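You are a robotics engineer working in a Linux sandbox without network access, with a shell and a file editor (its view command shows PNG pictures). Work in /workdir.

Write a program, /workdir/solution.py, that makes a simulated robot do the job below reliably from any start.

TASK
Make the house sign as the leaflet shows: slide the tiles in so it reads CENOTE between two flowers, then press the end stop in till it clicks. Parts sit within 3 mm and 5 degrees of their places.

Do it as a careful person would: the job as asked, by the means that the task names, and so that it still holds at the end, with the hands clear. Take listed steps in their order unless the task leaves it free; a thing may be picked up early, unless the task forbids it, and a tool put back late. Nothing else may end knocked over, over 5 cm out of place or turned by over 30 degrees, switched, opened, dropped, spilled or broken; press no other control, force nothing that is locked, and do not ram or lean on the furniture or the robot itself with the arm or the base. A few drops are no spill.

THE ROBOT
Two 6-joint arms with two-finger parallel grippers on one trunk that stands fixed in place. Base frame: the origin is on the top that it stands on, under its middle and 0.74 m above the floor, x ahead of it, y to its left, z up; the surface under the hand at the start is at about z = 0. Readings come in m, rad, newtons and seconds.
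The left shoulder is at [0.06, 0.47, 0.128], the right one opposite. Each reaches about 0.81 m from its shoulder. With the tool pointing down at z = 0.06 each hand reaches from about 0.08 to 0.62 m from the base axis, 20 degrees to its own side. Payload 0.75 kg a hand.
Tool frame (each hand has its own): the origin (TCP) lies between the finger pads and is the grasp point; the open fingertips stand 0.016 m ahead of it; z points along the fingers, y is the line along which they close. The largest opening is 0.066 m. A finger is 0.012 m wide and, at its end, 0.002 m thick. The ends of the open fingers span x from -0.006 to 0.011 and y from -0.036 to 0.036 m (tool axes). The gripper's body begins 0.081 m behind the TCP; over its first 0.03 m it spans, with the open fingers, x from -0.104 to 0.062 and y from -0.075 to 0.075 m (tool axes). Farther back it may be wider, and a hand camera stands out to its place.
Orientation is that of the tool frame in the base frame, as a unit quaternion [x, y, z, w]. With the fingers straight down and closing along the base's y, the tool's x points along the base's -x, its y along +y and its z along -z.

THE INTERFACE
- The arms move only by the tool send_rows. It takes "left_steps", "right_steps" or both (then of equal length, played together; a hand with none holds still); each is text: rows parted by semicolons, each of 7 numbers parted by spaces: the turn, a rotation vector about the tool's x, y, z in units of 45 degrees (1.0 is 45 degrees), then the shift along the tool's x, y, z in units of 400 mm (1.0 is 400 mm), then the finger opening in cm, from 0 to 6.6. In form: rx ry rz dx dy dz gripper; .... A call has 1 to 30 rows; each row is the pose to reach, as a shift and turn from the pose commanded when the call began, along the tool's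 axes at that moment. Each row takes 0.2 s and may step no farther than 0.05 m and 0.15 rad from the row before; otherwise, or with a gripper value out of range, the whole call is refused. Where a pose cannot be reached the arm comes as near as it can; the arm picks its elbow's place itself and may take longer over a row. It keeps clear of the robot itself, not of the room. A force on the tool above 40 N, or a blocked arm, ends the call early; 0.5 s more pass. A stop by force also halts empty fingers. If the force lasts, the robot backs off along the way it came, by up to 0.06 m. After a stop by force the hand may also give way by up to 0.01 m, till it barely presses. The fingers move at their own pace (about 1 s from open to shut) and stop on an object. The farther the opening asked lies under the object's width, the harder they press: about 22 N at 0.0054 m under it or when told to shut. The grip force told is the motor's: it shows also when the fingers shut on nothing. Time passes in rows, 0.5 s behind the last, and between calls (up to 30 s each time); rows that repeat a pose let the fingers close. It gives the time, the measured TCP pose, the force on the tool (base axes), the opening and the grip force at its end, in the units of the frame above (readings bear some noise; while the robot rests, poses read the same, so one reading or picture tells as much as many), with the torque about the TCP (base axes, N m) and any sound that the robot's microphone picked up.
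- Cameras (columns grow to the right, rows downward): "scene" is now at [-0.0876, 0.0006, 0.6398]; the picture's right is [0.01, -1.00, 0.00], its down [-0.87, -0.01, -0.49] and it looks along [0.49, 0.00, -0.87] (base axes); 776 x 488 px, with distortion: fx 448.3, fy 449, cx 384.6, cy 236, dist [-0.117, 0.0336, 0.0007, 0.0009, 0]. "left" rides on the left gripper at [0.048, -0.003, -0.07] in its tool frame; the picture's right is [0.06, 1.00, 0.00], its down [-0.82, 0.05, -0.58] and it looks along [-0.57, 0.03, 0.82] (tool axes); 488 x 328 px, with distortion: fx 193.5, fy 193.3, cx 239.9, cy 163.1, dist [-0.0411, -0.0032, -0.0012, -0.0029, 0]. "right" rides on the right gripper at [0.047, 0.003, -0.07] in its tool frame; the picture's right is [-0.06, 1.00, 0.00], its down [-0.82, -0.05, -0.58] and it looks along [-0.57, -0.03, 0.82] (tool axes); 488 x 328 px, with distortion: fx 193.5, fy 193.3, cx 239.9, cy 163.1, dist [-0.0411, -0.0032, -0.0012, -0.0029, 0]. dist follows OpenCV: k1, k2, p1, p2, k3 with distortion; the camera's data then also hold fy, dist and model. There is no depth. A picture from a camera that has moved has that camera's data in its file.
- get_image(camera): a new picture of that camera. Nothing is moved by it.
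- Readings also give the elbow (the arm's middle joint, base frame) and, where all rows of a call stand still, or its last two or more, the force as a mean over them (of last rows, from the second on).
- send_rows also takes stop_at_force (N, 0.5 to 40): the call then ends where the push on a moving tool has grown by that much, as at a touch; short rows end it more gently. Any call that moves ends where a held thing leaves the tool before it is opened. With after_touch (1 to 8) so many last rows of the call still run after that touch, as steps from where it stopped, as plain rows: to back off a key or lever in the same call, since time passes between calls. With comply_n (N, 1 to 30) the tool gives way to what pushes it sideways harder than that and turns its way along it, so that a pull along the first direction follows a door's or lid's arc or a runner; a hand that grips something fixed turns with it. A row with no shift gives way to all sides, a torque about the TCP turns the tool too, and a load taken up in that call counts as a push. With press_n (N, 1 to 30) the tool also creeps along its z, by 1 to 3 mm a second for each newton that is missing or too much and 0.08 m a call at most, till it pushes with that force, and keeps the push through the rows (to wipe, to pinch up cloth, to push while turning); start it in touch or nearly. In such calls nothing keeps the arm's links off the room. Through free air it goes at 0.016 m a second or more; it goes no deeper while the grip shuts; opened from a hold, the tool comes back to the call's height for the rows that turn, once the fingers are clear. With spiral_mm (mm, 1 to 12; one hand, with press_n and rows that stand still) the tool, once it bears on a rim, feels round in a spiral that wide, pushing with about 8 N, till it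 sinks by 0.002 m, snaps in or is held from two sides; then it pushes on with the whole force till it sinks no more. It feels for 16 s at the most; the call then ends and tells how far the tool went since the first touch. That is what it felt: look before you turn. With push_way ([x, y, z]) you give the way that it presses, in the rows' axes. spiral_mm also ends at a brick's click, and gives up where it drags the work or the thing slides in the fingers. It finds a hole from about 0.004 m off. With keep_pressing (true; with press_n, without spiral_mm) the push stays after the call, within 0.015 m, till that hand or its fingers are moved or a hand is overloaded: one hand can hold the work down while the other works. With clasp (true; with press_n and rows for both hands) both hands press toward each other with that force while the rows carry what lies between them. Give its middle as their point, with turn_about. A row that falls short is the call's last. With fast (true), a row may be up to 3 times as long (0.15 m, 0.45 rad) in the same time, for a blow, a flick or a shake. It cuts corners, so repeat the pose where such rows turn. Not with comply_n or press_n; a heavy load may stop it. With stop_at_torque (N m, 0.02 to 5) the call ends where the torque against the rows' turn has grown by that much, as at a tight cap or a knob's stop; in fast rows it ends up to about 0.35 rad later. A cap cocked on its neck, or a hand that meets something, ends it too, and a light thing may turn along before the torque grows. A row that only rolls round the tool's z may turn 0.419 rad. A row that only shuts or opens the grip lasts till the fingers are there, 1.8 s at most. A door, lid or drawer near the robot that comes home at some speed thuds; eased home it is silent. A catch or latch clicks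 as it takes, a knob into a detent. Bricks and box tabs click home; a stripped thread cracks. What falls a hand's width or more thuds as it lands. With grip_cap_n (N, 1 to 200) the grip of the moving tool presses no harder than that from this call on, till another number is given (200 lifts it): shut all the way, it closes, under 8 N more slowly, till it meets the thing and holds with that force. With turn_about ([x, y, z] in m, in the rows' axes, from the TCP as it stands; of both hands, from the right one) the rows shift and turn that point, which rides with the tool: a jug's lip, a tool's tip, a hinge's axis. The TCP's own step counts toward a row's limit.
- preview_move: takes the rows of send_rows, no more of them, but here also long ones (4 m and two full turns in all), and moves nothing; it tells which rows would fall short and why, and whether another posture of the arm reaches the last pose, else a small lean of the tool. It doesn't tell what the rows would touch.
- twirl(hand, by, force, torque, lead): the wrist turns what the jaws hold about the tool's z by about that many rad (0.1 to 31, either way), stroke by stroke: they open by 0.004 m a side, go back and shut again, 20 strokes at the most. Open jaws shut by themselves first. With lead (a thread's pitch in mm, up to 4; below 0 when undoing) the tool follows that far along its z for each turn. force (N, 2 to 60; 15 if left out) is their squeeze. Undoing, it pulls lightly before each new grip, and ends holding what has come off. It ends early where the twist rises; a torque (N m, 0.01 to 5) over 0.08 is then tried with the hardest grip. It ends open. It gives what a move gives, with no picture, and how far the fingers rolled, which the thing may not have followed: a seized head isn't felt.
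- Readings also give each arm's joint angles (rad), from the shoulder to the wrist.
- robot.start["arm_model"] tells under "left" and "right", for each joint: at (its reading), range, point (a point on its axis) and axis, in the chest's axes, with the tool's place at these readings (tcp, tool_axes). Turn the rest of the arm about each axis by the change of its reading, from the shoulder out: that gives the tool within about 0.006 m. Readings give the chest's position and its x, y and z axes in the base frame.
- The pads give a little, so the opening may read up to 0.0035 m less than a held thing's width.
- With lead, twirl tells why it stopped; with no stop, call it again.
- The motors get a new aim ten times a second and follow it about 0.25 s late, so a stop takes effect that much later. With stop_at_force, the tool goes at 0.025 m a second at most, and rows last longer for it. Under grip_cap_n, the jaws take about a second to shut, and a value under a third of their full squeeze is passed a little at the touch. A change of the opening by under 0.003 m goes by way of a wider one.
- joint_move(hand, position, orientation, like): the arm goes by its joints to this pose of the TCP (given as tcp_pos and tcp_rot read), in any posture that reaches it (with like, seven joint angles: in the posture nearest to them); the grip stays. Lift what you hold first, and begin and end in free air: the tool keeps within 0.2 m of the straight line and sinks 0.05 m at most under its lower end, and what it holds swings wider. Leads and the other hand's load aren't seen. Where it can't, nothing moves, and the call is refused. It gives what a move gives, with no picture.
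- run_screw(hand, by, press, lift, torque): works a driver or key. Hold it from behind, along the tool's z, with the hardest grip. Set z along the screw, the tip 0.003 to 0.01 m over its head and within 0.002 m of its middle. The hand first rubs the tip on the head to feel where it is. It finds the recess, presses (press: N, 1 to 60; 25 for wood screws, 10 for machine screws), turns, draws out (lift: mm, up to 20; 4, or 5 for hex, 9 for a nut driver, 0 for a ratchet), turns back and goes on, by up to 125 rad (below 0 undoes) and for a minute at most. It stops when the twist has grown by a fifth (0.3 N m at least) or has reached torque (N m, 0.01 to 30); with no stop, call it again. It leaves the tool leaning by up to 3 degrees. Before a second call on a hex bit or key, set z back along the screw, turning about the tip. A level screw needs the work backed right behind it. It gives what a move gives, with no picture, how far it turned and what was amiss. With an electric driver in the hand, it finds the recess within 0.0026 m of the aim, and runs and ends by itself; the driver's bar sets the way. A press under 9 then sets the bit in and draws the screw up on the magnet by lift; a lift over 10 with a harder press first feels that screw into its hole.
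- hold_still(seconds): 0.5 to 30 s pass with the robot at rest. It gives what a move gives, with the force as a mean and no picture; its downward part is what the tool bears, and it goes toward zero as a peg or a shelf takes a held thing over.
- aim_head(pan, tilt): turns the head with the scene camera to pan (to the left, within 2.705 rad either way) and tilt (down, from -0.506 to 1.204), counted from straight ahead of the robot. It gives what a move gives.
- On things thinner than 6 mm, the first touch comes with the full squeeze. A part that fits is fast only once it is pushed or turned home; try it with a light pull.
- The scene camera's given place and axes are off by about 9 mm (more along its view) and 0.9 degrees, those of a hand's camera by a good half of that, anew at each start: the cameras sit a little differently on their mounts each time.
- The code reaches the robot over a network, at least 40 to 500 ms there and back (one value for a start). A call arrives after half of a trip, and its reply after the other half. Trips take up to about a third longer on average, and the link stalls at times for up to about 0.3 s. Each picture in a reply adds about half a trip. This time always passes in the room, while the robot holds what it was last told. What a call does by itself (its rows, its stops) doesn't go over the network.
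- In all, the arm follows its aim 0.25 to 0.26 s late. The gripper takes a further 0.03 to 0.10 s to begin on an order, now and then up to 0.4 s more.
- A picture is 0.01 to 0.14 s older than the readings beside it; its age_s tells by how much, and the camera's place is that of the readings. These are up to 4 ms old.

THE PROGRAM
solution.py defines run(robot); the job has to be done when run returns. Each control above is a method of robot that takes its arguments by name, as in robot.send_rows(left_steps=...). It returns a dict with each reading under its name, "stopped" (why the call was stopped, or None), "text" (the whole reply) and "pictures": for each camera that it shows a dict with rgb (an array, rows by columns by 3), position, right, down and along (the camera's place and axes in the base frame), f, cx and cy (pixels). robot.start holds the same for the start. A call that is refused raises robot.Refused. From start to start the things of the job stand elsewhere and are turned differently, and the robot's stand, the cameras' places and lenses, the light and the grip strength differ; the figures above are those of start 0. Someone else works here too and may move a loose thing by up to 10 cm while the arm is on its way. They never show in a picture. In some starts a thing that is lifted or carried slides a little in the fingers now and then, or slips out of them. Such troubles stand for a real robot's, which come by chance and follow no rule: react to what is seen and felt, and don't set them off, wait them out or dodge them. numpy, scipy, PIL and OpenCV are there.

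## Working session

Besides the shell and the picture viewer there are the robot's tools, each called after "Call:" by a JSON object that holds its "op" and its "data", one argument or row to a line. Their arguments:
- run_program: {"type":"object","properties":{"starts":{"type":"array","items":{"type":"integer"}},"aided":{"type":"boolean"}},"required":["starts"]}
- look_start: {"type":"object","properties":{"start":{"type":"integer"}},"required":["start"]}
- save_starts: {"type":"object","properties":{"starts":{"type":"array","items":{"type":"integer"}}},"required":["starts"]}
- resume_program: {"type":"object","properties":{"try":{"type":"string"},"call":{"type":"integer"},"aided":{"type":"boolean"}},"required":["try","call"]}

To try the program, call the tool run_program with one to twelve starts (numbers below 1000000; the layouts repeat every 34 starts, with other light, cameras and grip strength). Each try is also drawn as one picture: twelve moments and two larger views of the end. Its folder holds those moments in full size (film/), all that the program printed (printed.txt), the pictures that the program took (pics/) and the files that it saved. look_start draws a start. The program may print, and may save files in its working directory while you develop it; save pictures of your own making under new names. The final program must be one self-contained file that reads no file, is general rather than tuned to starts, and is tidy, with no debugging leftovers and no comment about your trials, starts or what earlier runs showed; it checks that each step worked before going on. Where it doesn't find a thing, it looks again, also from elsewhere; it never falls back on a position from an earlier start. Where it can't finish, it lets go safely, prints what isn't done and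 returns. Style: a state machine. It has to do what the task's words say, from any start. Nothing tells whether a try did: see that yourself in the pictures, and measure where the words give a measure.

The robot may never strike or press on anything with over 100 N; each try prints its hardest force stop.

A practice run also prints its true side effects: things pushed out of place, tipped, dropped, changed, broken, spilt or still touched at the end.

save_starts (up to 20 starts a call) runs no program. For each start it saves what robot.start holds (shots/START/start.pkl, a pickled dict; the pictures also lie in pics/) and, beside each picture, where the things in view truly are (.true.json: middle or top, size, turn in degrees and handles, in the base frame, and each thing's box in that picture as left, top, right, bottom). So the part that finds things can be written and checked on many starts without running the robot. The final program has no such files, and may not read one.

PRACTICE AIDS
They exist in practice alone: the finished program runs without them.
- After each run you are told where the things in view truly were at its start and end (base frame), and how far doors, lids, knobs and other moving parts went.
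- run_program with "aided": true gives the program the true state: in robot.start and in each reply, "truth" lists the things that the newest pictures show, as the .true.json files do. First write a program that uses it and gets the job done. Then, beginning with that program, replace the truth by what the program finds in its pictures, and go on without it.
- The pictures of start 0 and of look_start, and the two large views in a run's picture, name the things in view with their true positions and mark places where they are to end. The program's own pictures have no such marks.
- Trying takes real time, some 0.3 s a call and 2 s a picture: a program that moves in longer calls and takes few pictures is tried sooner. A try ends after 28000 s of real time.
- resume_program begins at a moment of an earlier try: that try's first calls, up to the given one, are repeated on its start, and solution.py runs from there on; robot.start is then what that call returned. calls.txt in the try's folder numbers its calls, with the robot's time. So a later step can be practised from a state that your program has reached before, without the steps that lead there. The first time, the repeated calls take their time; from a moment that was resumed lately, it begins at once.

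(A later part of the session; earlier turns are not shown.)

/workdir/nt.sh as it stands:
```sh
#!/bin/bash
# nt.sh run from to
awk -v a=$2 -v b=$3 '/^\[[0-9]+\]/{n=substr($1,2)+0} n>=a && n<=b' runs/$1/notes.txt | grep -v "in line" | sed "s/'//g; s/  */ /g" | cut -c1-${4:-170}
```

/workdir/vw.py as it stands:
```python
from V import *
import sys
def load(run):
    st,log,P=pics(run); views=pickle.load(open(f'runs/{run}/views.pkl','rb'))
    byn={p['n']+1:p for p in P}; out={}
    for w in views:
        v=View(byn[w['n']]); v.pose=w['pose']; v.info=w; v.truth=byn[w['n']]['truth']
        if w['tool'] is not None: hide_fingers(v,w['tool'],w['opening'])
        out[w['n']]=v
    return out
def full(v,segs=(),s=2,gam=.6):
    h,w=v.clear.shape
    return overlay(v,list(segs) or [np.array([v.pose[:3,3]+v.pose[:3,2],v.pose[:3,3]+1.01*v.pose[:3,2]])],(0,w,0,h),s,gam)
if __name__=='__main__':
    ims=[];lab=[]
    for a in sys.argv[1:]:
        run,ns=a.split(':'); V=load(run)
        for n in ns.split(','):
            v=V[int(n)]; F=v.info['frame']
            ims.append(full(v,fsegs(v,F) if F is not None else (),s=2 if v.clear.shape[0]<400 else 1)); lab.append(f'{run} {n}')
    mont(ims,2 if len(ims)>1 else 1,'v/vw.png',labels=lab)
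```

Call:
{"op": "run_program", "data": {
  "starts": [9,11,13,14,16,18,19,20,21,23,24,26],
  "aided": true
}}

```text
start 9: the program ran to its end; ended at 637 s after 326 calls; force stops 2, the hardest at 45 N; side effects: none; picture: runs/014_start9/film.png
truly, at the start (base frame, m): iron sign frame middle [0.211, -0.066, 0.01], turned -91.0 degrees; flower tile middle [0.358, -0.23, 0.016], turned -97.0 degrees; letter tile middle [0.357, 0.014, 0.016], turned -96.0 degrees; letter tile middle [0.355, -0.38, 0.016], turned 90.0 degrees; letter tile middle [0.352, 0.188, 0.016], turned -78.0 degrees; letter tile middle [0.349, -0.128, 0.016], turned -88.0 degrees; letter tile middle [0.355, 0.104, 0.016], turned 83.0 degrees; letter tile middle [0.361, -0.057, 0.016], turned -90.0 degrees; flower tile middle [0.352, -0.31, 0.016], turned -93.0 degrees; end stop middle [0.195, -0.362, 0.013], turned 162.0 degrees; leaflet middle [0.556, -0.099, 0.133], turned -85.0 degrees
truly, at the end (base frame, m): iron sign frame middle [0.212, -0.065, 0.01], turned -91.0 degrees; flower tile middle [0.197, -0.203, 0.014], turned -91.0 degrees; letter tile middle [0.201, 0.085, 0.014], turned -91.0 degrees; letter tile middle [0.198, -0.155, 0.014], turned -91.0 degrees; letter tile middle [0.2, -0.011, 0.014], turned -91.0 degrees; letter tile middle [0.2, -0.059, 0.014], turned -91.0 degrees; letter tile middle [0.199, -0.107, 0.014], turned -91.0 degrees; letter tile middle [0.2, 0.037, 0.014], turned -91.0 degrees; flower tile middle [0.202, 0.133, 0.014], turned -91.0 degrees; end stop middle [0.197, -0.236, 0.015], turned 89.0 degrees
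lay_tile: the right arm stopped short (stopped in row 6 (right hand): the force on the tool passed its limit at 45 N (the readings are from after the stop); the commanded pose is now the measured one)
lay_tile: the tile does not lie flat in the mouth
lay_tile: the right arm stopped short (stopped in row 6 (right hand): the force on the tool passed its limit at 44 N (the readings are from after the stop); the commanded pose is now the measured one)
Done: the sign reads CENOTE between two flowers and the end stop has clicked home.

start 11: the program ran to its end; ended at 725 s after 334 calls; force stops 0; side effects: none; picture: runs/014_start11/film.png
truly, at the start (base frame, m): iron sign frame middle [0.24, -0.122, 0.01], turned -96.0 degrees; flower tile middle [0.4, -0.226, 0.016], turned -86.0 degrees; letter tile middle [0.404, 0.028, 0.016], turned -93.0 degrees; letter tile middle [0.401, -0.377, 0.016], turned 89.0 degrees; letter tile middle [0.287, 0.269, 0.004], turned -69.0 degrees; letter tile middle [0.399, -0.14, 0.016], turned -90.0 degrees; letter tile middle [0.32, 0.164, 0.004], turned 92.0 degrees; letter tile middle [0.409, -0.048, 0.016], turned -89.0 degrees; flower tile middle [0.408, -0.298, 0.016], turned -96.0 degrees; end stop middle [0.303, -0.483, 0.013], turned -38.0 degrees; leaflet middle [0.605, -0.209, 0.133], turned -95.0 degrees
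truly, at the end (base frame, m): iron sign frame middle [0.24, -0.121, 0.01], turned -96.0 degrees; flower tile middle [0.249, 0.077, 0.014], turned -96.0 degrees; letter tile middle [0.244, 0.029, 0.014], turned -96.0 degrees; letter tile middle [0.219, -0.209, 0.014], turned -96.0 degrees; letter tile middle [0.234, -0.066, 0.014], turned -96.0 degrees; letter tile middle [0.229, -0.114, 0.014], turned -96.0 degrees; letter tile middle [0.224, -0.162, 0.014], turned -96.0 degrees; letter tile middle [0.24, -0.019, 0.014], turned -96.0 degrees; flower tile middle [0.213, -0.257, 0.014], turned -96.0 degrees; end stop middle [0.209, -0.29, 0.015], turned -96.0 degrees
Done: the sign reads CENOTE between two flowers and the end stop has clicked home.

start 13: the program ran to its end; ended at 919 s after 385 calls; force stops 0; side effects: none; picture: runs/014_start13/film.png
truly, at the start (base frame, m): iron sign frame middle [0.201, -0.057, 0.01], turned -77.0 degrees; flower tile middle [0.461, -0.179, 0.016], turned -87.0 degrees; letter tile middle [0.453, 0.058, 0.016], turned -90.0 degrees; letter tile middle [0.458, -0.325, 0.016], turned 92.0 degrees; letter tile middle [0.456, 0.22, 0.016], turned -87.0 degrees; letter tile middle [0.455, -0.085, 0.016], turned -79.0 degrees; letter tile middle [0.387, 0.129, 0.011], turned 85.0 degrees; letter tile middle [0.455, -0.01, 0.016], turned -90.0 degrees; flower tile middle [0.455, -0.25, 0.016], turned -90.0 degrees; end stop middle [0.3, -0.38, 0.017], turned -90.0 degrees; leaflet middle [0.649, -0.105, 0.133], turned -92.0 degrees
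truly, at the end (base frame, m): iron sign frame middle [0.2, -0.052, 0.01], turned -77.0 degrees; flower tile middle [0.144, 0.138, 0.014], turned -77.0 degrees; letter tile middle [0.155, 0.091, 0.014], turned -77.0 degrees; letter tile middle [0.166, 0.045, 0.014], turned -77.0 degrees; letter tile middle [0.176, -0.002, 0.014], turned -77.0 degrees; letter tile middle [0.187, -0.049, 0.014], turned -77.0 degrees; letter tile middle [0.198, -0.096, 0.014], turned -77.0 degrees; letter tile middle [0.208, -0.143, 0.014], turned -77.0 degrees; flower tile middle [0.22, -0.189, 0.014], turned -77.0 degrees; end stop middle [0.227, -0.222, 0.016], turned -77.0 degrees
fetch_stop: the fingers do not get down beside the part
fetch_stop: the fingers do not get down beside the part
fetch_stop: the fingers do not get down beside the part
fetch_stop: the fingers do not get down beside the part
fetch_stop: the fingers do not get down beside the part
fetch_stop: the fingers do not get down beside the part
fetch_stop: the fingers do not get down beside the part
fetch_stop: the fingers do not get down beside the part
fetch_stop: the fingers do not get down beside the part
Not done: the tiles are in, but the end stop has not clicked home.

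start 14: the program ran to its end; ended at 505 s after 272 calls; force stops 0; side effects: none; picture: runs/014_start14/film.png
truly, at the start (base frame, m): iron sign frame middle [0.209, -0.109, 0.01], turned 112.0 degrees; flower tile middle [0.455, -0.17, 0.016], turned -90.0 degrees; letter tile middle [0.455, 0.07, 0.016], turned -90.0 degrees; letter tile middle [0.458, -0.329, 0.016], turned 88.0 degrees; letter tile middle [0.455, 0.23, 0.016], turned -90.0 degrees; letter tile middle [0.455, -0.09, 0.016], turned -90.0 degrees; letter tile middle [0.454, 0.147, 0.016], turned 98.0 degrees; letter tile middle [0.456, -0.025, 0.016], turned -89.0 degrees; flower tile middle [0.454, -0.251, 0.016], turned -97.0 degrees; end stop middle [0.37, -0.447, 0.013], turned 60.0 degrees; leaflet middle [0.618, 0.004, 0.133], turned -90.0 degrees
truly, at the end (base frame, m): iron sign frame middle [0.209, -0.11, 0.01], turned 112.0 degrees; flower tile middle [0.169, 0.023, 0.014], turned 112.0 degrees; letter tile middle [0.277, -0.244, 0.014], turned 112.0 degrees; letter tile middle [0.259, -0.2, 0.014], turned 112.0 degrees; letter tile middle [0.241, -0.155, 0.014], turned 112.0 degrees; letter tile middle [0.223, -0.111, 0.014], turned 112.0 degrees; letter tile middle [0.204, -0.066, 0.014], turned 112.0 degrees; letter tile middle [0.186, -0.022, 0.014], turned 112.0 degrees; flower tile middle [0.295, -0.289, 0.014], turned 112.0 degrees; end stop middle [0.156, 0.053, 0.015], turned 112.0 degrees
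lay_tile: the right arm stopped short (stopped in row 18 (right hand): the held thing left the tool; the commanded pose is now the measured one)
Done: the sign reads CENOTE between two flowers and the end stop has clicked home.

start 16: the program ran to its end; ended at 1013 s after 447 calls; force stops 7, the hardest at 50 N; side effects: none; picture: runs/014_start16/film.png
truly, at the start (base frame, m): iron sign frame middle [0.158, -0.099, 0.01], turned -88.0 degrees; flower tile middle [0.404, -0.225, 0.016], turned -87.0 degrees; letter tile middle [0.403, 0.022, 0.016], turned -93.0 degrees; letter tile middle [0.403, -0.383, 0.016], turned 93.0 degrees; letter tile middle [0.31, 0.257, 0.004], turned -61.0 degrees; letter tile middle [0.406, -0.137, 0.016], turned -92.0 degrees; letter tile middle [0.402, 0.132, 0.016], turned 92.0 degrees; letter tile middle [0.409, -0.07, 0.016], turned -93.0 degrees; flower tile middle [0.406, -0.305, 0.016], turned -89.0 degrees; end stop middle [0.296, -0.334, 0.013], turned 40.0 degrees; leaflet middle [0.593, -0.175, 0.133], turned -88.0 degrees
truly, at the end (base frame, m): iron sign frame middle [0.158, -0.098, 0.01], turned -88.0 degrees; flower tile middle [0.15, -0.237, 0.014], turned -88.0 degrees; letter tile middle [0.142, 0.051, 0.014], turned -88.0 degrees; letter tile middle [0.149, -0.189, 0.014], turned -88.0 degrees; letter tile middle [0.145, -0.045, 0.014], turned -88.0 degrees; letter tile middle [0.146, -0.093, 0.014], turned -88.0 degrees; letter tile middle [0.147, -0.141, 0.014], turned -88.0 degrees; letter tile middle [0.143, 0.003, 0.014], turned -88.0 degrees; flower tile middle [0.14, 0.099, 0.014], turned -88.0 degrees; end stop middle [0.151, -0.27, 0.015], turned 92.0 degrees
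lay_tile: the right arm stopped short (stopped in row 10 (right hand): the held thing left the tool; the commanded pose is now the measured one)
lay_tile: the right arm stopped short (stopped in row 6 (right hand): the force on the tool passed its limit at 40 N (the readings are from after the stop); the commanded pose is now the measured one)
lay_tile: the right arm stopped short (stopped in row 6 (right hand): the force on the tool passed its limit at 40 N (the readings are from after the stop); the commanded pose is now the measured one)
lay_tile: the right arm stopped short (stopped in row 5 (right hand): the force on the tool passed its limit at 46 N (the readings are from after the stop); the commanded pose is now the measured one)
lay_tile: the right arm stopped short (stopped in row 6 (right hand): the force on the tool passed its limit at 42 N (the readings are from after the stop); the commanded pose is now the measured one)
lay_tile: the right arm stopped short (stopped in row 6 (right hand): the force on the tool passed its limit at 44 N (the readings are from after the stop); the commanded pose is now the measured one)
lay_tile: the right arm stopped short (stopped in row 6 (right hand): the force on the tool passed its limit at 44 N (the readings are from after the stop); the commanded pose is now the measured one)
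lay_tile: the right arm stopped short (stopped in row 5 (right hand): the force on the tool passed its limit at 50 N (the readings are from after the stop); the commanded pose is now the measured one)
Done: the sign reads CENOTE between two flowers and the end stop has clicked home.

start 18: the program ran to its end; ended at 606 s after 334 calls; force stops 0; side effects: none; picture: runs/014_start18/film.png
truly, at the start (base frame, m): iron sign frame middle [0.17, -0.061, 0.01], turned 100.0 degrees; flower tile middle [0.394, -0.178, 0.012], turned -86.0 degrees; letter tile middle [0.457, 0.072, 0.016], turned -88.0 degrees; letter tile middle [0.4, -0.324, 0.013], turned 93.0 degrees; letter tile middle [0.347, 0.276, 0.004], turned -106.0 degrees; letter tile middle [0.453, -0.077, 0.016], turned -86.0 degrees; letter tile middle [0.448, 0.143, 0.016], turned 89.0 degrees; letter tile middle [0.447, 0.0, 0.016], turned -88.0 degrees; flower tile middle [0.367, -0.245, 0.004], turned -92.0 degrees; end stop middle [0.3, -0.38, 0.017], turned -90.0 degrees; leaflet middle [0.645, -0.097, 0.133], turned -96.0 degrees
truly, at the end (base frame, m): iron sign frame middle [0.17, -0.065, 0.01], turned 100.0 degrees; flower tile middle [0.158, 0.073, 0.014], turned 100.0 degrees; letter tile middle [0.209, -0.211, 0.014], turned 100.0 degrees; letter tile middle [0.166, 0.025, 0.014], turned 100.0 degrees; letter tile middle [0.192, -0.116, 0.014], turned 100.0 degrees; letter tile middle [0.183, -0.069, 0.014], turned 100.0 degrees; letter tile middle [0.175, -0.022, 0.014], turned 100.0 degrees; letter tile middle [0.2, -0.164, 0.014], turned 100.0 degrees; flower tile middle [0.218, -0.258, 0.014], turned 100.0 degrees; end stop middle [0.152,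 0.105, 0.015], turned 100.0 degrees
Done: the sign reads CENOTE between two flowers and the end stop has clicked home.

start 19: the program ran to its end; ended at 1092 s after 504 calls; force stops 0; side effects: none; picture: runs/014_start19/film.png
truly, at the start (base frame, m): iron sign frame middle [0.183, -0.05, 0.01], turned 98.0 degrees; flower tile middle [0.448, -0.168, 0.016], turned -93.0 degrees; letter tile middle [0.451, 0.077, 0.016], turned -90.0 degrees; letter tile middle [0.452, -0.331, 0.016], turned 91.0 degrees; letter tile middle [0.4, 0.223, 0.013], turned -97.0 degrees; letter tile middle [0.455, -0.09, 0.016], turned -90.0 degrees; letter tile middle [0.461, 0.142, 0.016], turned 89.0 degrees; letter tile middle [0.433, -0.002, 0.015], turned -87.0 degrees; flower tile middle [0.415, -0.253, 0.015], turned -89.0 degrees; end stop middle [0.3, -0.38, 0.017], turned -90.0 degrees; leaflet middle [0.666, -0.087, 0.133], turned -95.0 degrees
truly, at the end (base frame, m): iron sign frame middle [0.18, -0.055, 0.01], turned 99.0 degrees; flower tile middle [0.224, -0.249, 0.014], turned -81.0 degrees; letter tile middle [0.217, -0.202, 0.014], turned 99.0 degrees; letter tile middle [0.209, -0.154, 0.014], turned 99.0 degrees; letter tile middle [0.202, -0.107, 0.014], turned 99.0 degrees; letter tile middle [0.194, -0.059, 0.014], turned -81.0 degrees; letter tile middle [0.186, -0.012, 0.014], turned 99.0 degrees; letter tile middle [0.179, 0.035, 0.014], turned 99.0 degrees; flower tile middle [0.17, 0.083, 0.014], turned 99.0 degrees; end stop middle [0.165, 0.115, 0.015], turned 100.0 degrees
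pass_tile: the right arm stopped short (stopped in row 26 (right hand): the held thing left the tool; the commanded pose is now the measured one)
lay_tile: the left arm stopped short (stopped in row 8 (left hand): the held thing left the tool; the commanded pose is now the measured one)
lay_tile: the left arm stopped short (stopped in row 13 (left hand): the held thing left the tool; the commanded pose is now the measured one)
lay_tile: the left arm stopped short (stopped in row 12 (left hand): the held thing left the tool; the commanded pose is now the measured one)
lay_tile: the part is not between the fingers
lay_tile: the part is not between the fingers
lay_tile: the part is not between the fingers
recover: the left arm stopped short (stopped in row 18 (left hand): the held thing left the tool; the commanded pose is now the measured one)
insert_stop: the right arm cannot reach that far
insert_stop: the right arm cannot reach that far
insert_stop: the right arm cannot reach that far
insert_stop: the right arm cannot reach that far
insert_stop: the right arm cannot reach that far
Done: the sign reads CENOTE between two flowers and the end stop has clicked home.

start 20: the program ran to its end; ended at 396 s after 166 calls; force stops 0; side effects: none; picture: runs/014_start20/film.png
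truly, at the start (base frame, m): iron sign frame middle [0.217, 0.004, 0.01], turned -68.0 degrees; flower tile middle [0.432, -0.162, 0.015], turned -89.0 degrees; letter tile middle [0.455, 0.07, 0.016], turned -90.0 degrees; letter tile middle [0.455, -0.33, 0.016], turned 90.0 degrees; letter tile middle [0.404, 0.304, 0.004], turned -55.0 degrees; letter tile middle [0.455, -0.09, 0.016], turned -90.0 degrees; letter tile middle [0.459, 0.173, 0.016], turned 93.0 degrees; letter tile middle [0.45, -0.019, 0.016], turned -93.0 degrees; flower tile middle [0.452, -0.245, 0.016], turned -94.0 degrees; end stop middle [0.323, -0.312, 0.013], turned -95.0 degrees; leaflet middle [0.624, -0.119, 0.133], turned -91.0 degrees
truly, at the end (base frame, m): iron sign frame middle [0.217, 0.004, 0.01], turned -68.0 degrees; flower tile middle [0.432, -0.162, 0.015], turned -89.0 degrees; letter tile middle [0.238, -0.08, 0.014], turned -68.0 degrees; letter tile middle [0.259, -0.131, 0.014], turned -68.0 degrees; letter tile middle [0.404, 0.304, 0.004], turned -55.0 degrees; letter tile middle [0.455, -0.09, 0.016], turned -90.0 degrees; letter tile middle [0.459, 0.173, 0.016], turned 93.0 degrees; letter tile middle [0.45, -0.019, 0.016], turned -93.0 degrees; flower tile middle [0.22, -0.035, 0.014], turned -68.0 degrees; end stop middle [0.323, -0.312, 0.013], turned -95.0 degrees
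fetch_tile: the fingers do not get down beside the part
fetch_tile: the fingers do not get down beside the part
fetch_tile: the fingers do not get down beside the part
fetch_tile: the fingers do not get down beside the part
fetch_tile: the fingers do not get down beside the part
fetch_tile: the fingers do not get down beside the part
fetch_tile: the fingers do not get down beside the part
fetch_tile: the fingers do not get down beside the part
fetch_tile: the fingers do not get down beside the part
Not done: the tiles NOTE* and the end stop are not in the frame.

start 21: the program ran to its end; ended at 699 s after 358 calls; force stops 0; side effects: none; picture: runs/014_start21/film.png
truly, at the start (base frame, m): iron sign frame middle [0.213, 0.1, 0.01], turned -78.0 degrees; flower tile middle [0.41, -0.073, 0.016], turned -92.0 degrees; letter tile middle [0.411, 0.166, 0.016], turned -88.0 degrees; letter tile middle [0.429, -0.217, 0.015], turned 92.0 degrees; letter tile middle [0.321, 0.405, 0.004], turned -67.0 degrees; letter tile middle [0.411, 0.014, 0.016], turned -92.0 degrees; letter tile middle [0.427, 0.267, 0.015], turned 91.0 degrees; letter tile middle [0.41, 0.095, 0.016], turned -86.0 degrees; flower tile middle [0.413, -0.151, 0.016], turned -90.0 degrees; end stop middle [0.25, -0.28, 0.017], turned -90.0 degrees; leaflet middle [0.595, 0.128, 0.133], turned -88.0 degrees
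truly, at the end (base frame, m): iron sign frame middle [0.213, 0.1, 0.01], turned -78.0 degrees; flower tile middle [0.231, -0.037, 0.014], turned -78.0 degrees; letter tile middle [0.169, 0.244, 0.014], turned -78.0 degrees; letter tile middle [0.18, 0.197, 0.014], turned -78.0 degrees; letter tile middle [0.19, 0.151, 0.014], turned -78.0 degrees; letter tile middle [0.2, 0.104, 0.014], turned -78.0 degrees; letter tile middle [0.211, 0.057, 0.014], turned -78.0 degrees; letter tile middle [0.221, 0.01, 0.014], turned -78.0 degrees; flower tile middle [0.159, 0.291, 0.014], turned -78.0 degrees; end stop middle [0.238, -0.07, 0.015], turned -77.0 degrees
pass_tile: the left arm stopped short (stopped in row 9 (left hand): the held thing left the tool; the commanded pose is now the measured one)
pass_tile: the left arm stopped short (stopped in row 20 (left hand): the held thing left the tool; the commanded pose is now the measured one)
lay_tile: the right arm stopped short (stopped in row 9 (right hand): the held thing left the tool; the commanded pose is now the measured one)
lay_tile: the part is not between the fingers
lay_tile: the right arm stopped short (stopped in row 13 (right hand): the held thing left the tool; the commanded pose is now the measured one)
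Done: the sign reads CENOTE between two flowers and the end stop has clicked home.

start 23: the program ran to its end; ended at 707 s after 366 calls; force stops 5, the hardest at 48 N; side effects: none; picture: runs/014_start23/film.png
truly, at the start (base frame, m): iron sign frame middle [0.149, -0.034, 0.01], turned -96.0 degrees; flower tile middle [0.309, -0.228, 0.016], turned -94.0 degrees; letter tile middle [0.306, 0.008, 0.016], turned -96.0 degrees; letter tile middle [0.309, -0.412, 0.016], turned 82.0 degrees; letter tile middle [0.209, 0.263, 0.004], turned -74.0 degrees; letter tile middle [0.305, -0.147, 0.016], turned -86.0 degrees; letter tile middle [0.303, 0.146, 0.016], turned 84.0 degrees; letter tile middle [0.313, -0.071, 0.016], turned -91.0 degrees; flower tile middle [0.309, -0.297, 0.016], turned -87.0 degrees; end stop middle [0.194, -0.332, 0.013], turned 30.0 degrees; leaflet middle [0.493, -0.05, 0.133], turned -88.0 degrees
truly, at the end (base frame, m): iron sign frame middle [0.149, -0.033, 0.01], turned -96.0 degrees; flower tile middle [0.122, -0.169, 0.014], turned -96.0 degrees; letter tile middle [0.152, 0.118, 0.014], turned -96.0 degrees; letter tile middle [0.126, -0.121, 0.014], turned -96.0 degrees; letter tile middle [0.142, 0.022, 0.014], turned -96.0 degrees; letter tile middle [0.137, -0.025, 0.014], turned -96.0 degrees; letter tile middle [0.132, -0.073, 0.014], turned -96.0 degrees; letter tile middle [0.147, 0.07, 0.014], turned -96.0 degrees; flower tile middle [0.157, 0.166, 0.014], turned -96.0 degrees; end stop middle [0.118, -0.202, 0.015], turned -96.0 degrees
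lay_tile: the right arm stopped short (stopped in row 6 (right hand): the force on the tool passed its limit at 42 N (the readings are from after the stop); the commanded pose is now the measured one)
lay_tile: the right arm stopped short (stopped in row 5 (right hand): the force on the tool passed its limit at 43 N (the readings are from after the stop); the commanded pose is now the measured one)
lay_tile: the right arm stopped short (stopped in row 6 (right hand): the force on the tool passed its limit at 48 N (the readings are from after the stop); the commanded pose is now the measured one)
lay_tile: the right arm stopped short (stopped in row 6 (right hand): the force on the tool passed its limit at 47 N (the readings are from after the stop); the commanded pose is now the measured one)
lay_tile: the right arm stopped short (stopped in row 6 (right hand): the force on the tool passed its limit at 45 N (the readings are from after the stop); the commanded pose is now the measured one)
Done: the sign reads CENOTE between two flowers and the end stop has clicked home.

start 24: the program ran to its end; ended at 642 s after 339 calls; force stops 0; side effects: none; picture: runs/014_start24/film.png
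truly, at the start (base frame, m): iron sign frame middle [0.177, -0.009, 0.01], turned 94.0 degrees; flower tile middle [0.361, -0.178, 0.016], turned -89.0 degrees; letter tile middle [0.351, 0.07, 0.016], turned -83.0 degrees; letter tile middle [0.356, -0.316, 0.016], turned 88.0 degrees; letter tile middle [0.361, 0.237, 0.016], turned -92.0 degrees; letter tile middle [0.353, -0.096, 0.016], turned -90.0 degrees; letter tile middle [0.355, 0.141, 0.016], turned 93.0 degrees; letter tile middle [0.36, -0.011, 0.016], turned -86.0 degrees; flower tile middle [0.355, -0.25, 0.016], turned -90.0 degrees; end stop middle [0.253, -0.356, 0.015], turned 100.0 degrees; leaflet middle [0.574, -0.014, 0.133], turned -90.0 degrees
truly, at the end (base frame, m): iron sign frame middle [0.178, -0.011, 0.01], turned 94.0 degrees; flower tile middle [0.181, 0.127, 0.014], turned 94.0 degrees; letter tile middle [0.2, -0.16, 0.014], turned 94.0 degrees; letter tile middle [0.185, 0.079, 0.014], turned 94.0 degrees; letter tile middle [0.194, -0.064, 0.014], turned 94.0 degrees; letter tile middle [0.191, -0.016, 0.014], turned 94.0 degrees; letter tile middle [0.188, 0.032, 0.014], turned 94.0 degrees; letter tile middle [0.197, -0.112, 0.014], turned 94.0 degrees; flower tile middle [0.203, -0.208, 0.014], turned 94.0 degrees; end stop middle [0.179, 0.161, 0.015], turned -86.0 degrees
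lay_tile: the left arm stopped short (stopped in row 10 (left hand): the held thing left the tool; the commanded pose is now the measured one)
Done: the sign reads CENOTE between two flowers and the end stop has clicked home.

start 26: the program ran to its end; ended at 580 s after 301 calls; force stops 0; side effects: none; picture: runs/014_start26/film.png
truly, at the start (base frame, m): iron sign frame middle [0.227, -0.071, 0.01], turned -69.0 degrees; flower tile middle [0.456, -0.183, 0.016], turned -89.0 degrees; letter tile middle [0.458, 0.072, 0.016], turned -90.0 degrees; letter tile middle [0.452, -0.324, 0.016], turned 89.0 degrees; letter tile middle [0.455, 0.237, 0.016], turned -88.0 degrees; letter tile middle [0.459, -0.116, 0.016], turned -93.0 degrees; letter tile middle [0.458, 0.165, 0.016], turned 81.0 degrees; letter tile middle [0.459, -0.032, 0.016], turned -94.0 degrees; flower tile middle [0.452, -0.252, 0.016], turned -88.0 degrees; end stop middle [0.383, -0.414, 0.013], turned -132.0 degrees; leaflet middle [0.647, -0.003, 0.133], turned -95.0 degrees
truly, at the end (base frame, m): iron sign frame middle [0.228, -0.07, 0.01], turned -69.0 degrees; flower tile middle [0.266, -0.203, 0.014], turned -69.0 degrees; letter tile middle [0.163, 0.066, 0.014], turned -69.0 degrees; letter tile middle [0.18, 0.021, 0.014], turned -69.0 degrees; letter tile middle [0.197, -0.024, 0.014], turned -69.0 degrees; letter tile middle [0.214, -0.069, 0.014], turned -69.0 degrees; letter tile middle [0.231, -0.114, 0.014], turned -69.0 degrees; letter tile middle [0.249, -0.158, 0.014], turned -69.0 degrees; flower tile middle [0.146, 0.111, 0.014], turned -69.0 degrees; end stop middle [0.277, -0.235, 0.015], turned -69.0 degrees
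fetch_tile: the fingers do not hold the part
Done: the sign reads CENOTE between two flowers and the end stop has clicked home.
```

```bash
cd /workdir; grep -n "== insert_stop" runs/014_start13/notes.txt | head -2; n=$(grep -m1 "== insert_stop" runs/014_start13/notes.txt | sed 's/\[\([0-9]*\)\].*/\1/'); ./nt.sh 014_start13 $((n-12)) $((n+28)) 140; echo; n=$(grep -m1 "TROUBLE" runs/014_start20/notes.txt | sed 's/\[\([0-9]*\)\].*/\1/'); ./nt.sh 014_start20 $((n-7)) $((n+1)) 140; grep "offsets" runs/014_start20/notes.txt
```

```text
315:[270] == insert_stop 8 right 594.50
[260] frame {rim: (118, 0.98), end: (40, 1.0), slot: (32, 1.0), lip: (66, 1.0)} [ 0.55 -0.19 0.2 0.1 -0.05 -0.06]
[260] spot * 0.98 0.73 [ 0.82 0.07 1.35 -0.02 -0.54 -0.32]
[260] in channel [-32.73 0.22 1.15 -0.02 -0.54 -0.25]
[260] == survey 8 right 563.80
[262] survey 8 [ 222.96 -224.77 10.5 0. 0. -76.78] 
end stop [ 297.92 -378.86 19.01 0.08 0.33 -89.12]
[262] == choose 8 right 568.70
[262] == inspect_stop 8 right 568.70
[264] stop [ 297.76 -378.42 18.96 -0.34 0.37 -89.07] [-0. -0.01 1. ] [-0.16 0.44 -0.06]
[264] == fetch_stop 8 right 582.30
[264] plan stop 0.29 right 0 0.00 1 [ 222.96 -224.77 19.5 0. 0. -76.78]
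[266] again 0.9840263 [ 0.02 0.02 -0.07 -0.29 0.24 -0.27]
[267] grasp miss [-0.56 0.04 -0.16]
[268] gripped 13.30 27.40
[270] held stop 0.9965905 [ 0.22 -0.49 0.77 0.57 0.04 0.3 ]
[270] held stop 0.99662745 [ 0.21 -0.53 0.95 0.03 0.04 0.3 ]
[270] held 0.99662745 [ 0.21 -0.53 0.95 0.03 0.04 0.3 ]
[270] == insert_stop 8 right 594.50
[272] held stop 0.9937486 [-0.08 0.92 0.03 -0.97 -0.05 0.08]
[272] held stop 0.99373835 [-0.07 0.96 -0.23 -0.04 -0.04 0.11]
[272] held 0.99373835 [0. 0. 0. 0. 0. 0.]
[272] landmark 0.88 [-0.74 -0.59 1.36 0. 0. -0.11]
[272] frame {rim: (67, 1.0), end: (30, 1.0), slot: (26, 1.0), lip: (45, 1.0)} [-0.09 -0.02 -1.36 0.01 0.07 -0.1 ]
[274] held stop 0.98710483 [-0.06 1.22 0.13 -3.86 -0.07 0.23]
[274] held stop 0.9861438 [-0.01 1.29 -0.76 -0.13 -0.05 0.32]
[274] held 0.9861438 [0. 0. 0. 0. 0. 0.]
[274] refined [ 0.01 -0.35 -0.01 0. 0. 0.08]
[275] above [ 0.28 -0.3 10.49 -0.08 -0.02 0.04]
[276] down [-0.11 0.88 1.33 0.06 -0.18 0.12]
[279] == check_stop 8 right 611.10
[283] landmark 0.77 [-3.78 0.61 1.8 0. 0. 0.18]
[283] frame {rim: (128, 0.99), end: (31, 1.0), slot: (0, 0.0), lip: (76, 1.0)} [-0.34 0.01 -1.02 -0.08 -0.03 -0.24]
[283] check 0.984358 [ 0.56 5.49 -7.77 -0.21 -0. 1.32] False
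[283] == fetch_stop 8 right 615.50
[283] plan stop 0.15 right 0 0.00 1 [ 221.5 -220.04 20.28 0. 0. -76.97]
[285] again 0.98650897 [ 0.23 -0.79 -0.07 -0.26 -0.07 0.48]
[286] grasp miss [-0.53 1.82 -7.81]
[286] TROUBLE the fingers do not get down beside the part
[286] == recover 8 right 623.60
[288] == survey 8 right 626.10
[290] survey 8 [ 222.96 -220.52 10.3 0. 0. -76.62] 
end stop [ 224.62 -222.03 18.99 -0.04 0.05 -76.43]
[290] == choose 8 right 630.50
[290] == inspect_stop 8 right 630.50
[292] stop [ 224.14 -221.09 18.98 0.52 0.73 -75.67] [-0.01 -0. 1. ] [-0.48 0.94 -0.01]
[292] == check_stop 8 right 644.80
[295] landmark 0.77 [-0.77 -0.85 1.73 0. 0. 0.16]
[295] frame {rim: (132, 0.98), end: (28, 1.0), slot: (0, 0.0), lip: (78, 0.96)} [-0.34 -0.31 -0.61 -0.15 0.05 -0.19]
[295] check 0.97483367 [ 0.95 5.05 -7.57 -0.19 -0.03 1.29] False
[295] == fetch_stop 8 right 650.80
[295] plan stop 0.15 right 0 0.00 1 [ 221.58 -219.72 20.43 0. 0. -76.65]
[297] again 0.9885755 [-0.14 -0.27 -0.07 -0.24 0.43 0.16]
[298] grasp miss [-0.97 0.82 -7.55]
[298] TROUBLE the fingers do not get down beside the part
[298] == recover 8 right 658.20

[118] shove 1.00 1.30 0.46 [1.1, -1.9, -1.7]
[119] == push_tile 2 right 239.40
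[120] frame {rim: (63, 0.98), end: (30, 1.0), slot: (32, 0.97), lip: (71, 0.96)} [-0.48 0.32 -0.85 0.21 0.04 -0.08]
[120] spot E 0.99 0.87 [ 0.68 0.64 -0.4 0.02 -0.4 0.11]
[120] in channel [-29.84 0.27 0.45 0.02 -0.4 0.2 ]
[120] == choose 3 right 239.40
[120] == fetch_tile 3 right 239.40
[120] plan N 3.44 left [0. 0. 0.] True
[124] spot N 1.00 1.00 [-0.11 2.34 -2.63 -0.71 -0.21 0.01]
[125] grasp miss [ -0.98 -0.44 -11.13]
[125] TROUBLE the fingers do not get down beside the part
[125] == recover 3 left 254.80
[125] == survey 3 left 254.80
[33] offsets [array([-0.25, -0.05,  0.6 ,  2.35,  1.42, -0.03]), array([ 0.37,  0.04, -0.02,  1.35, -1.27, -2.19])] [ 4.57 -3.92 -0.9  -0.17  0.33 -0.69]
```

```bash
cd /workdir && for s in 9 16 23; do echo "--- $s"; for n in $(grep "TROUBLE.*force" runs/014_start$s/notes.txt | sed 's/\[\([0-9]*\)\].*/\1/' | head -2); do ./nt.sh 014_start$s $((n-8)) $n 120 | grep -v TEXT; echo; done; done
```

```text
--- 9
[84] grasp miss [-0.87 1.4 -2.2 ]
[87] gripped 47.30 30.40
[87] == lay_tile 2 right 175.20
[89] held 0.93 [ 0.04 -0.12 0.63 0.26 -0.38 -0.11]
[89] landmark 0.97 [ 0.02 -0.23 0.26 0. 0. 0.24]
[89] frame {rim: (2, 1.0), end: (0, 0.0), slot: (18, 0.83), lip: (27, 1.0)} [ 0.33 0.06 -0.24 0.01 -0. -0.05]
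[91] held 0.92 [ 0.01 0.12 -0.15 0.08 -0.04 0.02]
[91] refined [ 0.06 -0.2 -0.16 0. 0. -0.05]
[91] above [-0.5 0.1 8.84 0.23 -0.2 -0. ]
[92] TROUBLE the right arm stopped short (stopped in row 6 (right hand): the force on the tool passed its limit at 45 N 
[92] == recover 2 right 183.50

[234] gripped 46.90 30.00
[234] == lay_tile 6 right 450.30
[237] held 0.96 [-0.01 0.53 1.08 0.36 0.45 -0.28]
[237] landmark 0.96 [-0.21 1.14 0.08 0. 0. 0.02]
[237] frame {rim: (26, 0.92), end: (0, 0.0), slot: (12, 0.92), lip: (25, 1.0)} [ 1.11 0.18 -0.53 0.01 0. -0.06]
[239] held 0.93 [-0.02 0.04 0.03 -0.05 0.26 -0.01]
[239] refined [0.13 0.04 0.02 0. 0. 0.02]
[241] above [-0.1 0.48 9.08 -0.02 -0.13 -0.14]
[242] TROUBLE the right arm stopped short (stopped in row 6 (right hand): the force on the tool passed its limit at 44 N
[242] == recover 6 right 466.10

--- 16
[73] grasp miss [-0.57 -1.27 0.9 ]
[74] gripped 47.20 29.80
[74] == lay_tile 1 right 180.70
[76] held 0.98 [ 0.03 -0.13 0.49 0.14 0.11 -0.08]
[76] landmark 0.87 [ 6.12 0.24 -2.01 0. 0. -0.09]
[76] frame {rim: (1, 1.0), end: (0, 0.0), slot: (11, 0.0), lip: (31, 1.0)} [ 0.98 0.18 -0.34 0. -0.01 -0.1 ]
[78] held 0.98 [ 0. -0.02 0.07 -0.15 0.14 0. ]
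[78] refined [-0.3 -0.14 0.09 0. 0. 0.02]
[80] above [-0.18 0.17 8.29 0.22 0.16 -0.11]
[81] TROUBLE the right arm stopped short (stopped in row 6 (right hand): the force on the tool passed its limit at 40 N 
[81] == recover 1 right 194.20

[244] held 0.95 [-0.05 0.69 1.38 0.2 -0.08 -0.04]
[244] landmark 0.95 [-0.1 1.77 -0.75 0. 0. 0.19]
[244] frame {rim: (26, 0.96), end: (0, 0.0), slot: (13, 1.0), lip: (26, 1.0)} [ 1.33 0.2 -0.41 0.03 0.02 -0.06]
[246] held 0.95 [-0.02 -0. -0.07 -0.12 -0.06 -0.03]
[246] refined [-0.05 -0.1 0.3 0. 0. 0.04]
[249] above [-0.58 0. 9.13 -0.01 0.11 -0.09]
[250] TROUBLE the right arm stopped short (stopped in row 6 (right hand): the force on the tool passed its limit at 40 N
[250] == recover 6 right 542.60

--- 23
[80] spot E 0.99 1.00 [ 0.32 -2.19 2.02 0.03 -1.17 -0.21]
[81] grasp miss [0.99 0.67 0.53]
[82] gripped 47.00 29.60
[82] == lay_tile 2 right 160.90
[84] held 0.96 [ 0.09 0.34 0.9 -0.12 -0.48 -0.08]
[84] landmark 0.97 [-0.16 0.56 -0.82 0. 0. -0.07]
[84] frame {rim: (12, 0.75), end: (0, 0.0), slot: (21, 0.81), lip: (27, 0.89)} [ 0.66 0.03 -0.07 0.02 -0. 0.19]
[86] held 0.95 [ 0.01 0.02 0.06 -0.07 0.22 0.01]
[86] refined [ 0.18 0.18 0.09 0. 0. -0.01]
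[87] above [ 0.06 0.14 8.98 -0.01 -0.01 0.14]
[88] TROUBLE the right arm stopped short (stopped in row 6 (right hand): the force on the tool passed its limit at 42 N 
[88] == recover 2 right 170.10

[98] spot E 0.99 1.00 [ 0.1 -2.61 3.23 0.33 -0.85 0.03]
[99] grasp miss [ 1.04 -0.89 0.55]
[100] gripped 47.20 29.80
[100] == lay_tile 2 right 200.50
[102] held 0.96 [ 0.1 -0.62 0.87 -0.11 -0.38 -0.19]
[102] landmark 0.98 [ 2.9 1.06 -2.07 0. 0. -0.36]
[102] frame {rim: (6, 0.83), end: (0, 0.0), slot: (21, 0.76), lip: (28, 0.89)} [ 0.67 -0.05 -0.1 0.01 -0.01 0.15]
[104] held 0.95 [ 0.02 -0.01 0.09 -0.08 0.2 0. ]
[104] refined [ 0.02 0.14 0.03 0. 0. -0. ]
[104] above [ 0.06 -0.14 9.62 -0.13 0.06 -0.03]
[105] TROUBLE the right arm stopped short (stopped in row 5 (right hand): the force on the tool passed its limit at 43 N
[105] == recover 2 right 208.20
```

```bash
cd /workdir && cat > t30.py <<'E'
import pickle,sys,glob,numpy as np
np.set_printoptions(precision=3,suppress=True,linewidth=200)
for s in (9,16,23):
    st,log=pickle.load(open(f'runs/014_start{s}/log.pkl','rb'))
    for i,(n,k,r) in enumerate(log):
        if n=='send_rows' and r['stopped'] and 'force' in r['stopped']:
            p=next(log[j][2] for j in range(i-1,0,-1) if log[j][0]=='send_rows')
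            print(s,i+1,'before',np.array(p['right_tcp_pos']),p['right_force'],np.array(p['right_joint angles']),'after',np.array(r['right_tcp_pos']),r['right_force'],len(k['right_steps'].split(';')))
E
python t30.py; python vw.py 014_start20:124 014_start13:283 014_start9:91 014_start23:86
```

```text
9 92 before [ 0.197 -0.274  0.032] [0.9, 2.3, -1.4] [ 0.96  -0.157  0.     2.466 -0.002  0.805  0.991] after [ 0.197 -0.274  0.026] [1.5, -1.2, 3.5] 6
9 242 before [ 0.192 -0.274  0.033] [1.8, -0.9, -4.4] [ 0.984 -0.159  0.     2.466 -0.014  0.822 -2.117] after [ 0.192 -0.274  0.026] [1.1, 0.1, 2.0] 6
16 81 before [ 0.154 -0.309  0.032] [0.6, 4.2, 0.9] [ 1.049 -0.337  0.     2.632 -0.01   0.824  1.079] after [ 0.154 -0.309  0.025] [2.1, -0.5, 6.3] 6
16 250 before [ 0.147 -0.309  0.033] [2.8, 3.3, -3.8] [ 1.077 -0.351  0.     2.642 -0.002  0.826 -2.044] after [ 0.147 -0.309  0.025] [-1.1, -1.7, 3.3] 6
16 270 before [ 0.147 -0.309  0.032] [4.0, 6.5, -4.3] [ 1.08  -0.347  0.     2.642 -0.005  0.822 -2.039] after [ 0.146 -0.31   0.025] [-1.7, -1.0, 2.0] 6
16 290 before [ 0.147 -0.308  0.032] [3.4, 4.7, -1.1] [ 1.08  -0.344  0.     2.641 -0.007  0.822 -2.047] after [ 0.148 -0.308  0.025] [-1.0, -1.9, 2.3] 6
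16 312 before [ 0.147 -0.308  0.032] [3.7, 1.8, -4.3] [ 1.073 -0.346  0.     2.641  0.002  0.82  -2.054] after [ 0.147 -0.308  0.025] [-1.0, -1.6, 1.7] 6
16 335 before [ 0.146 -0.309  0.032] [-0.7, -4.0, -2.9] [ 1.089 -0.344  0.     2.641 -0.01   0.827 -2.03 ] after [ 0.147 -0.308  0.025] [-2.2, -2.2, 2.4] 6
16 354 before [ 0.147 -0.308  0.032] [-3.3, -3.9, -0.8] [ 1.08  -0.349  0.     2.642 -0.003  0.82  -2.044] after [ 0.148 -0.308  0.025] [-2.9, -2.1, 2.8] 6
23 88 before [ 0.112 -0.242  0.031] [1.5, 3.8, -2.0] [ 1.339 -0.173  0.     2.485  0.016  0.799  1.442] after [ 0.112 -0.242  0.025] [-0.9, -2.1, -1.1] 6
23 105 before [ 0.112 -0.242  0.031] [-0.8, 2.4, 0.3] [ 1.332 -0.173  0.     2.487  0.021  0.799  1.433] after [ 0.113 -0.242  0.025] [-1.8, -1.2, -0.2] 6
23 245 before [ 0.107 -0.24   0.031] [2.3, 4.9, -1.8] [ 1.36  -0.162  0.     2.477  0.017  0.81  -1.689] after [ 0.107 -0.24   0.025] [0.5, -1.2, -2.7] 6
23 264 before [ 0.107 -0.24   0.031] [-0.7, 2.2, -2.7] [ 1.358 -0.161  0.     2.477  0.021  0.81  -1.691] after [ 0.107 -0.24   0.026] [0.8, -0.4, 0.3] 6
23 306 before [ 0.113 -0.242  0.031] [1.2, 2.4, 0.3] [ 1.328 -0.168  0.     2.482  0.023  0.801  1.428] after [ 0.113 -0.242  0.025] [-1.5, -1.6, -0.4] 6
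```

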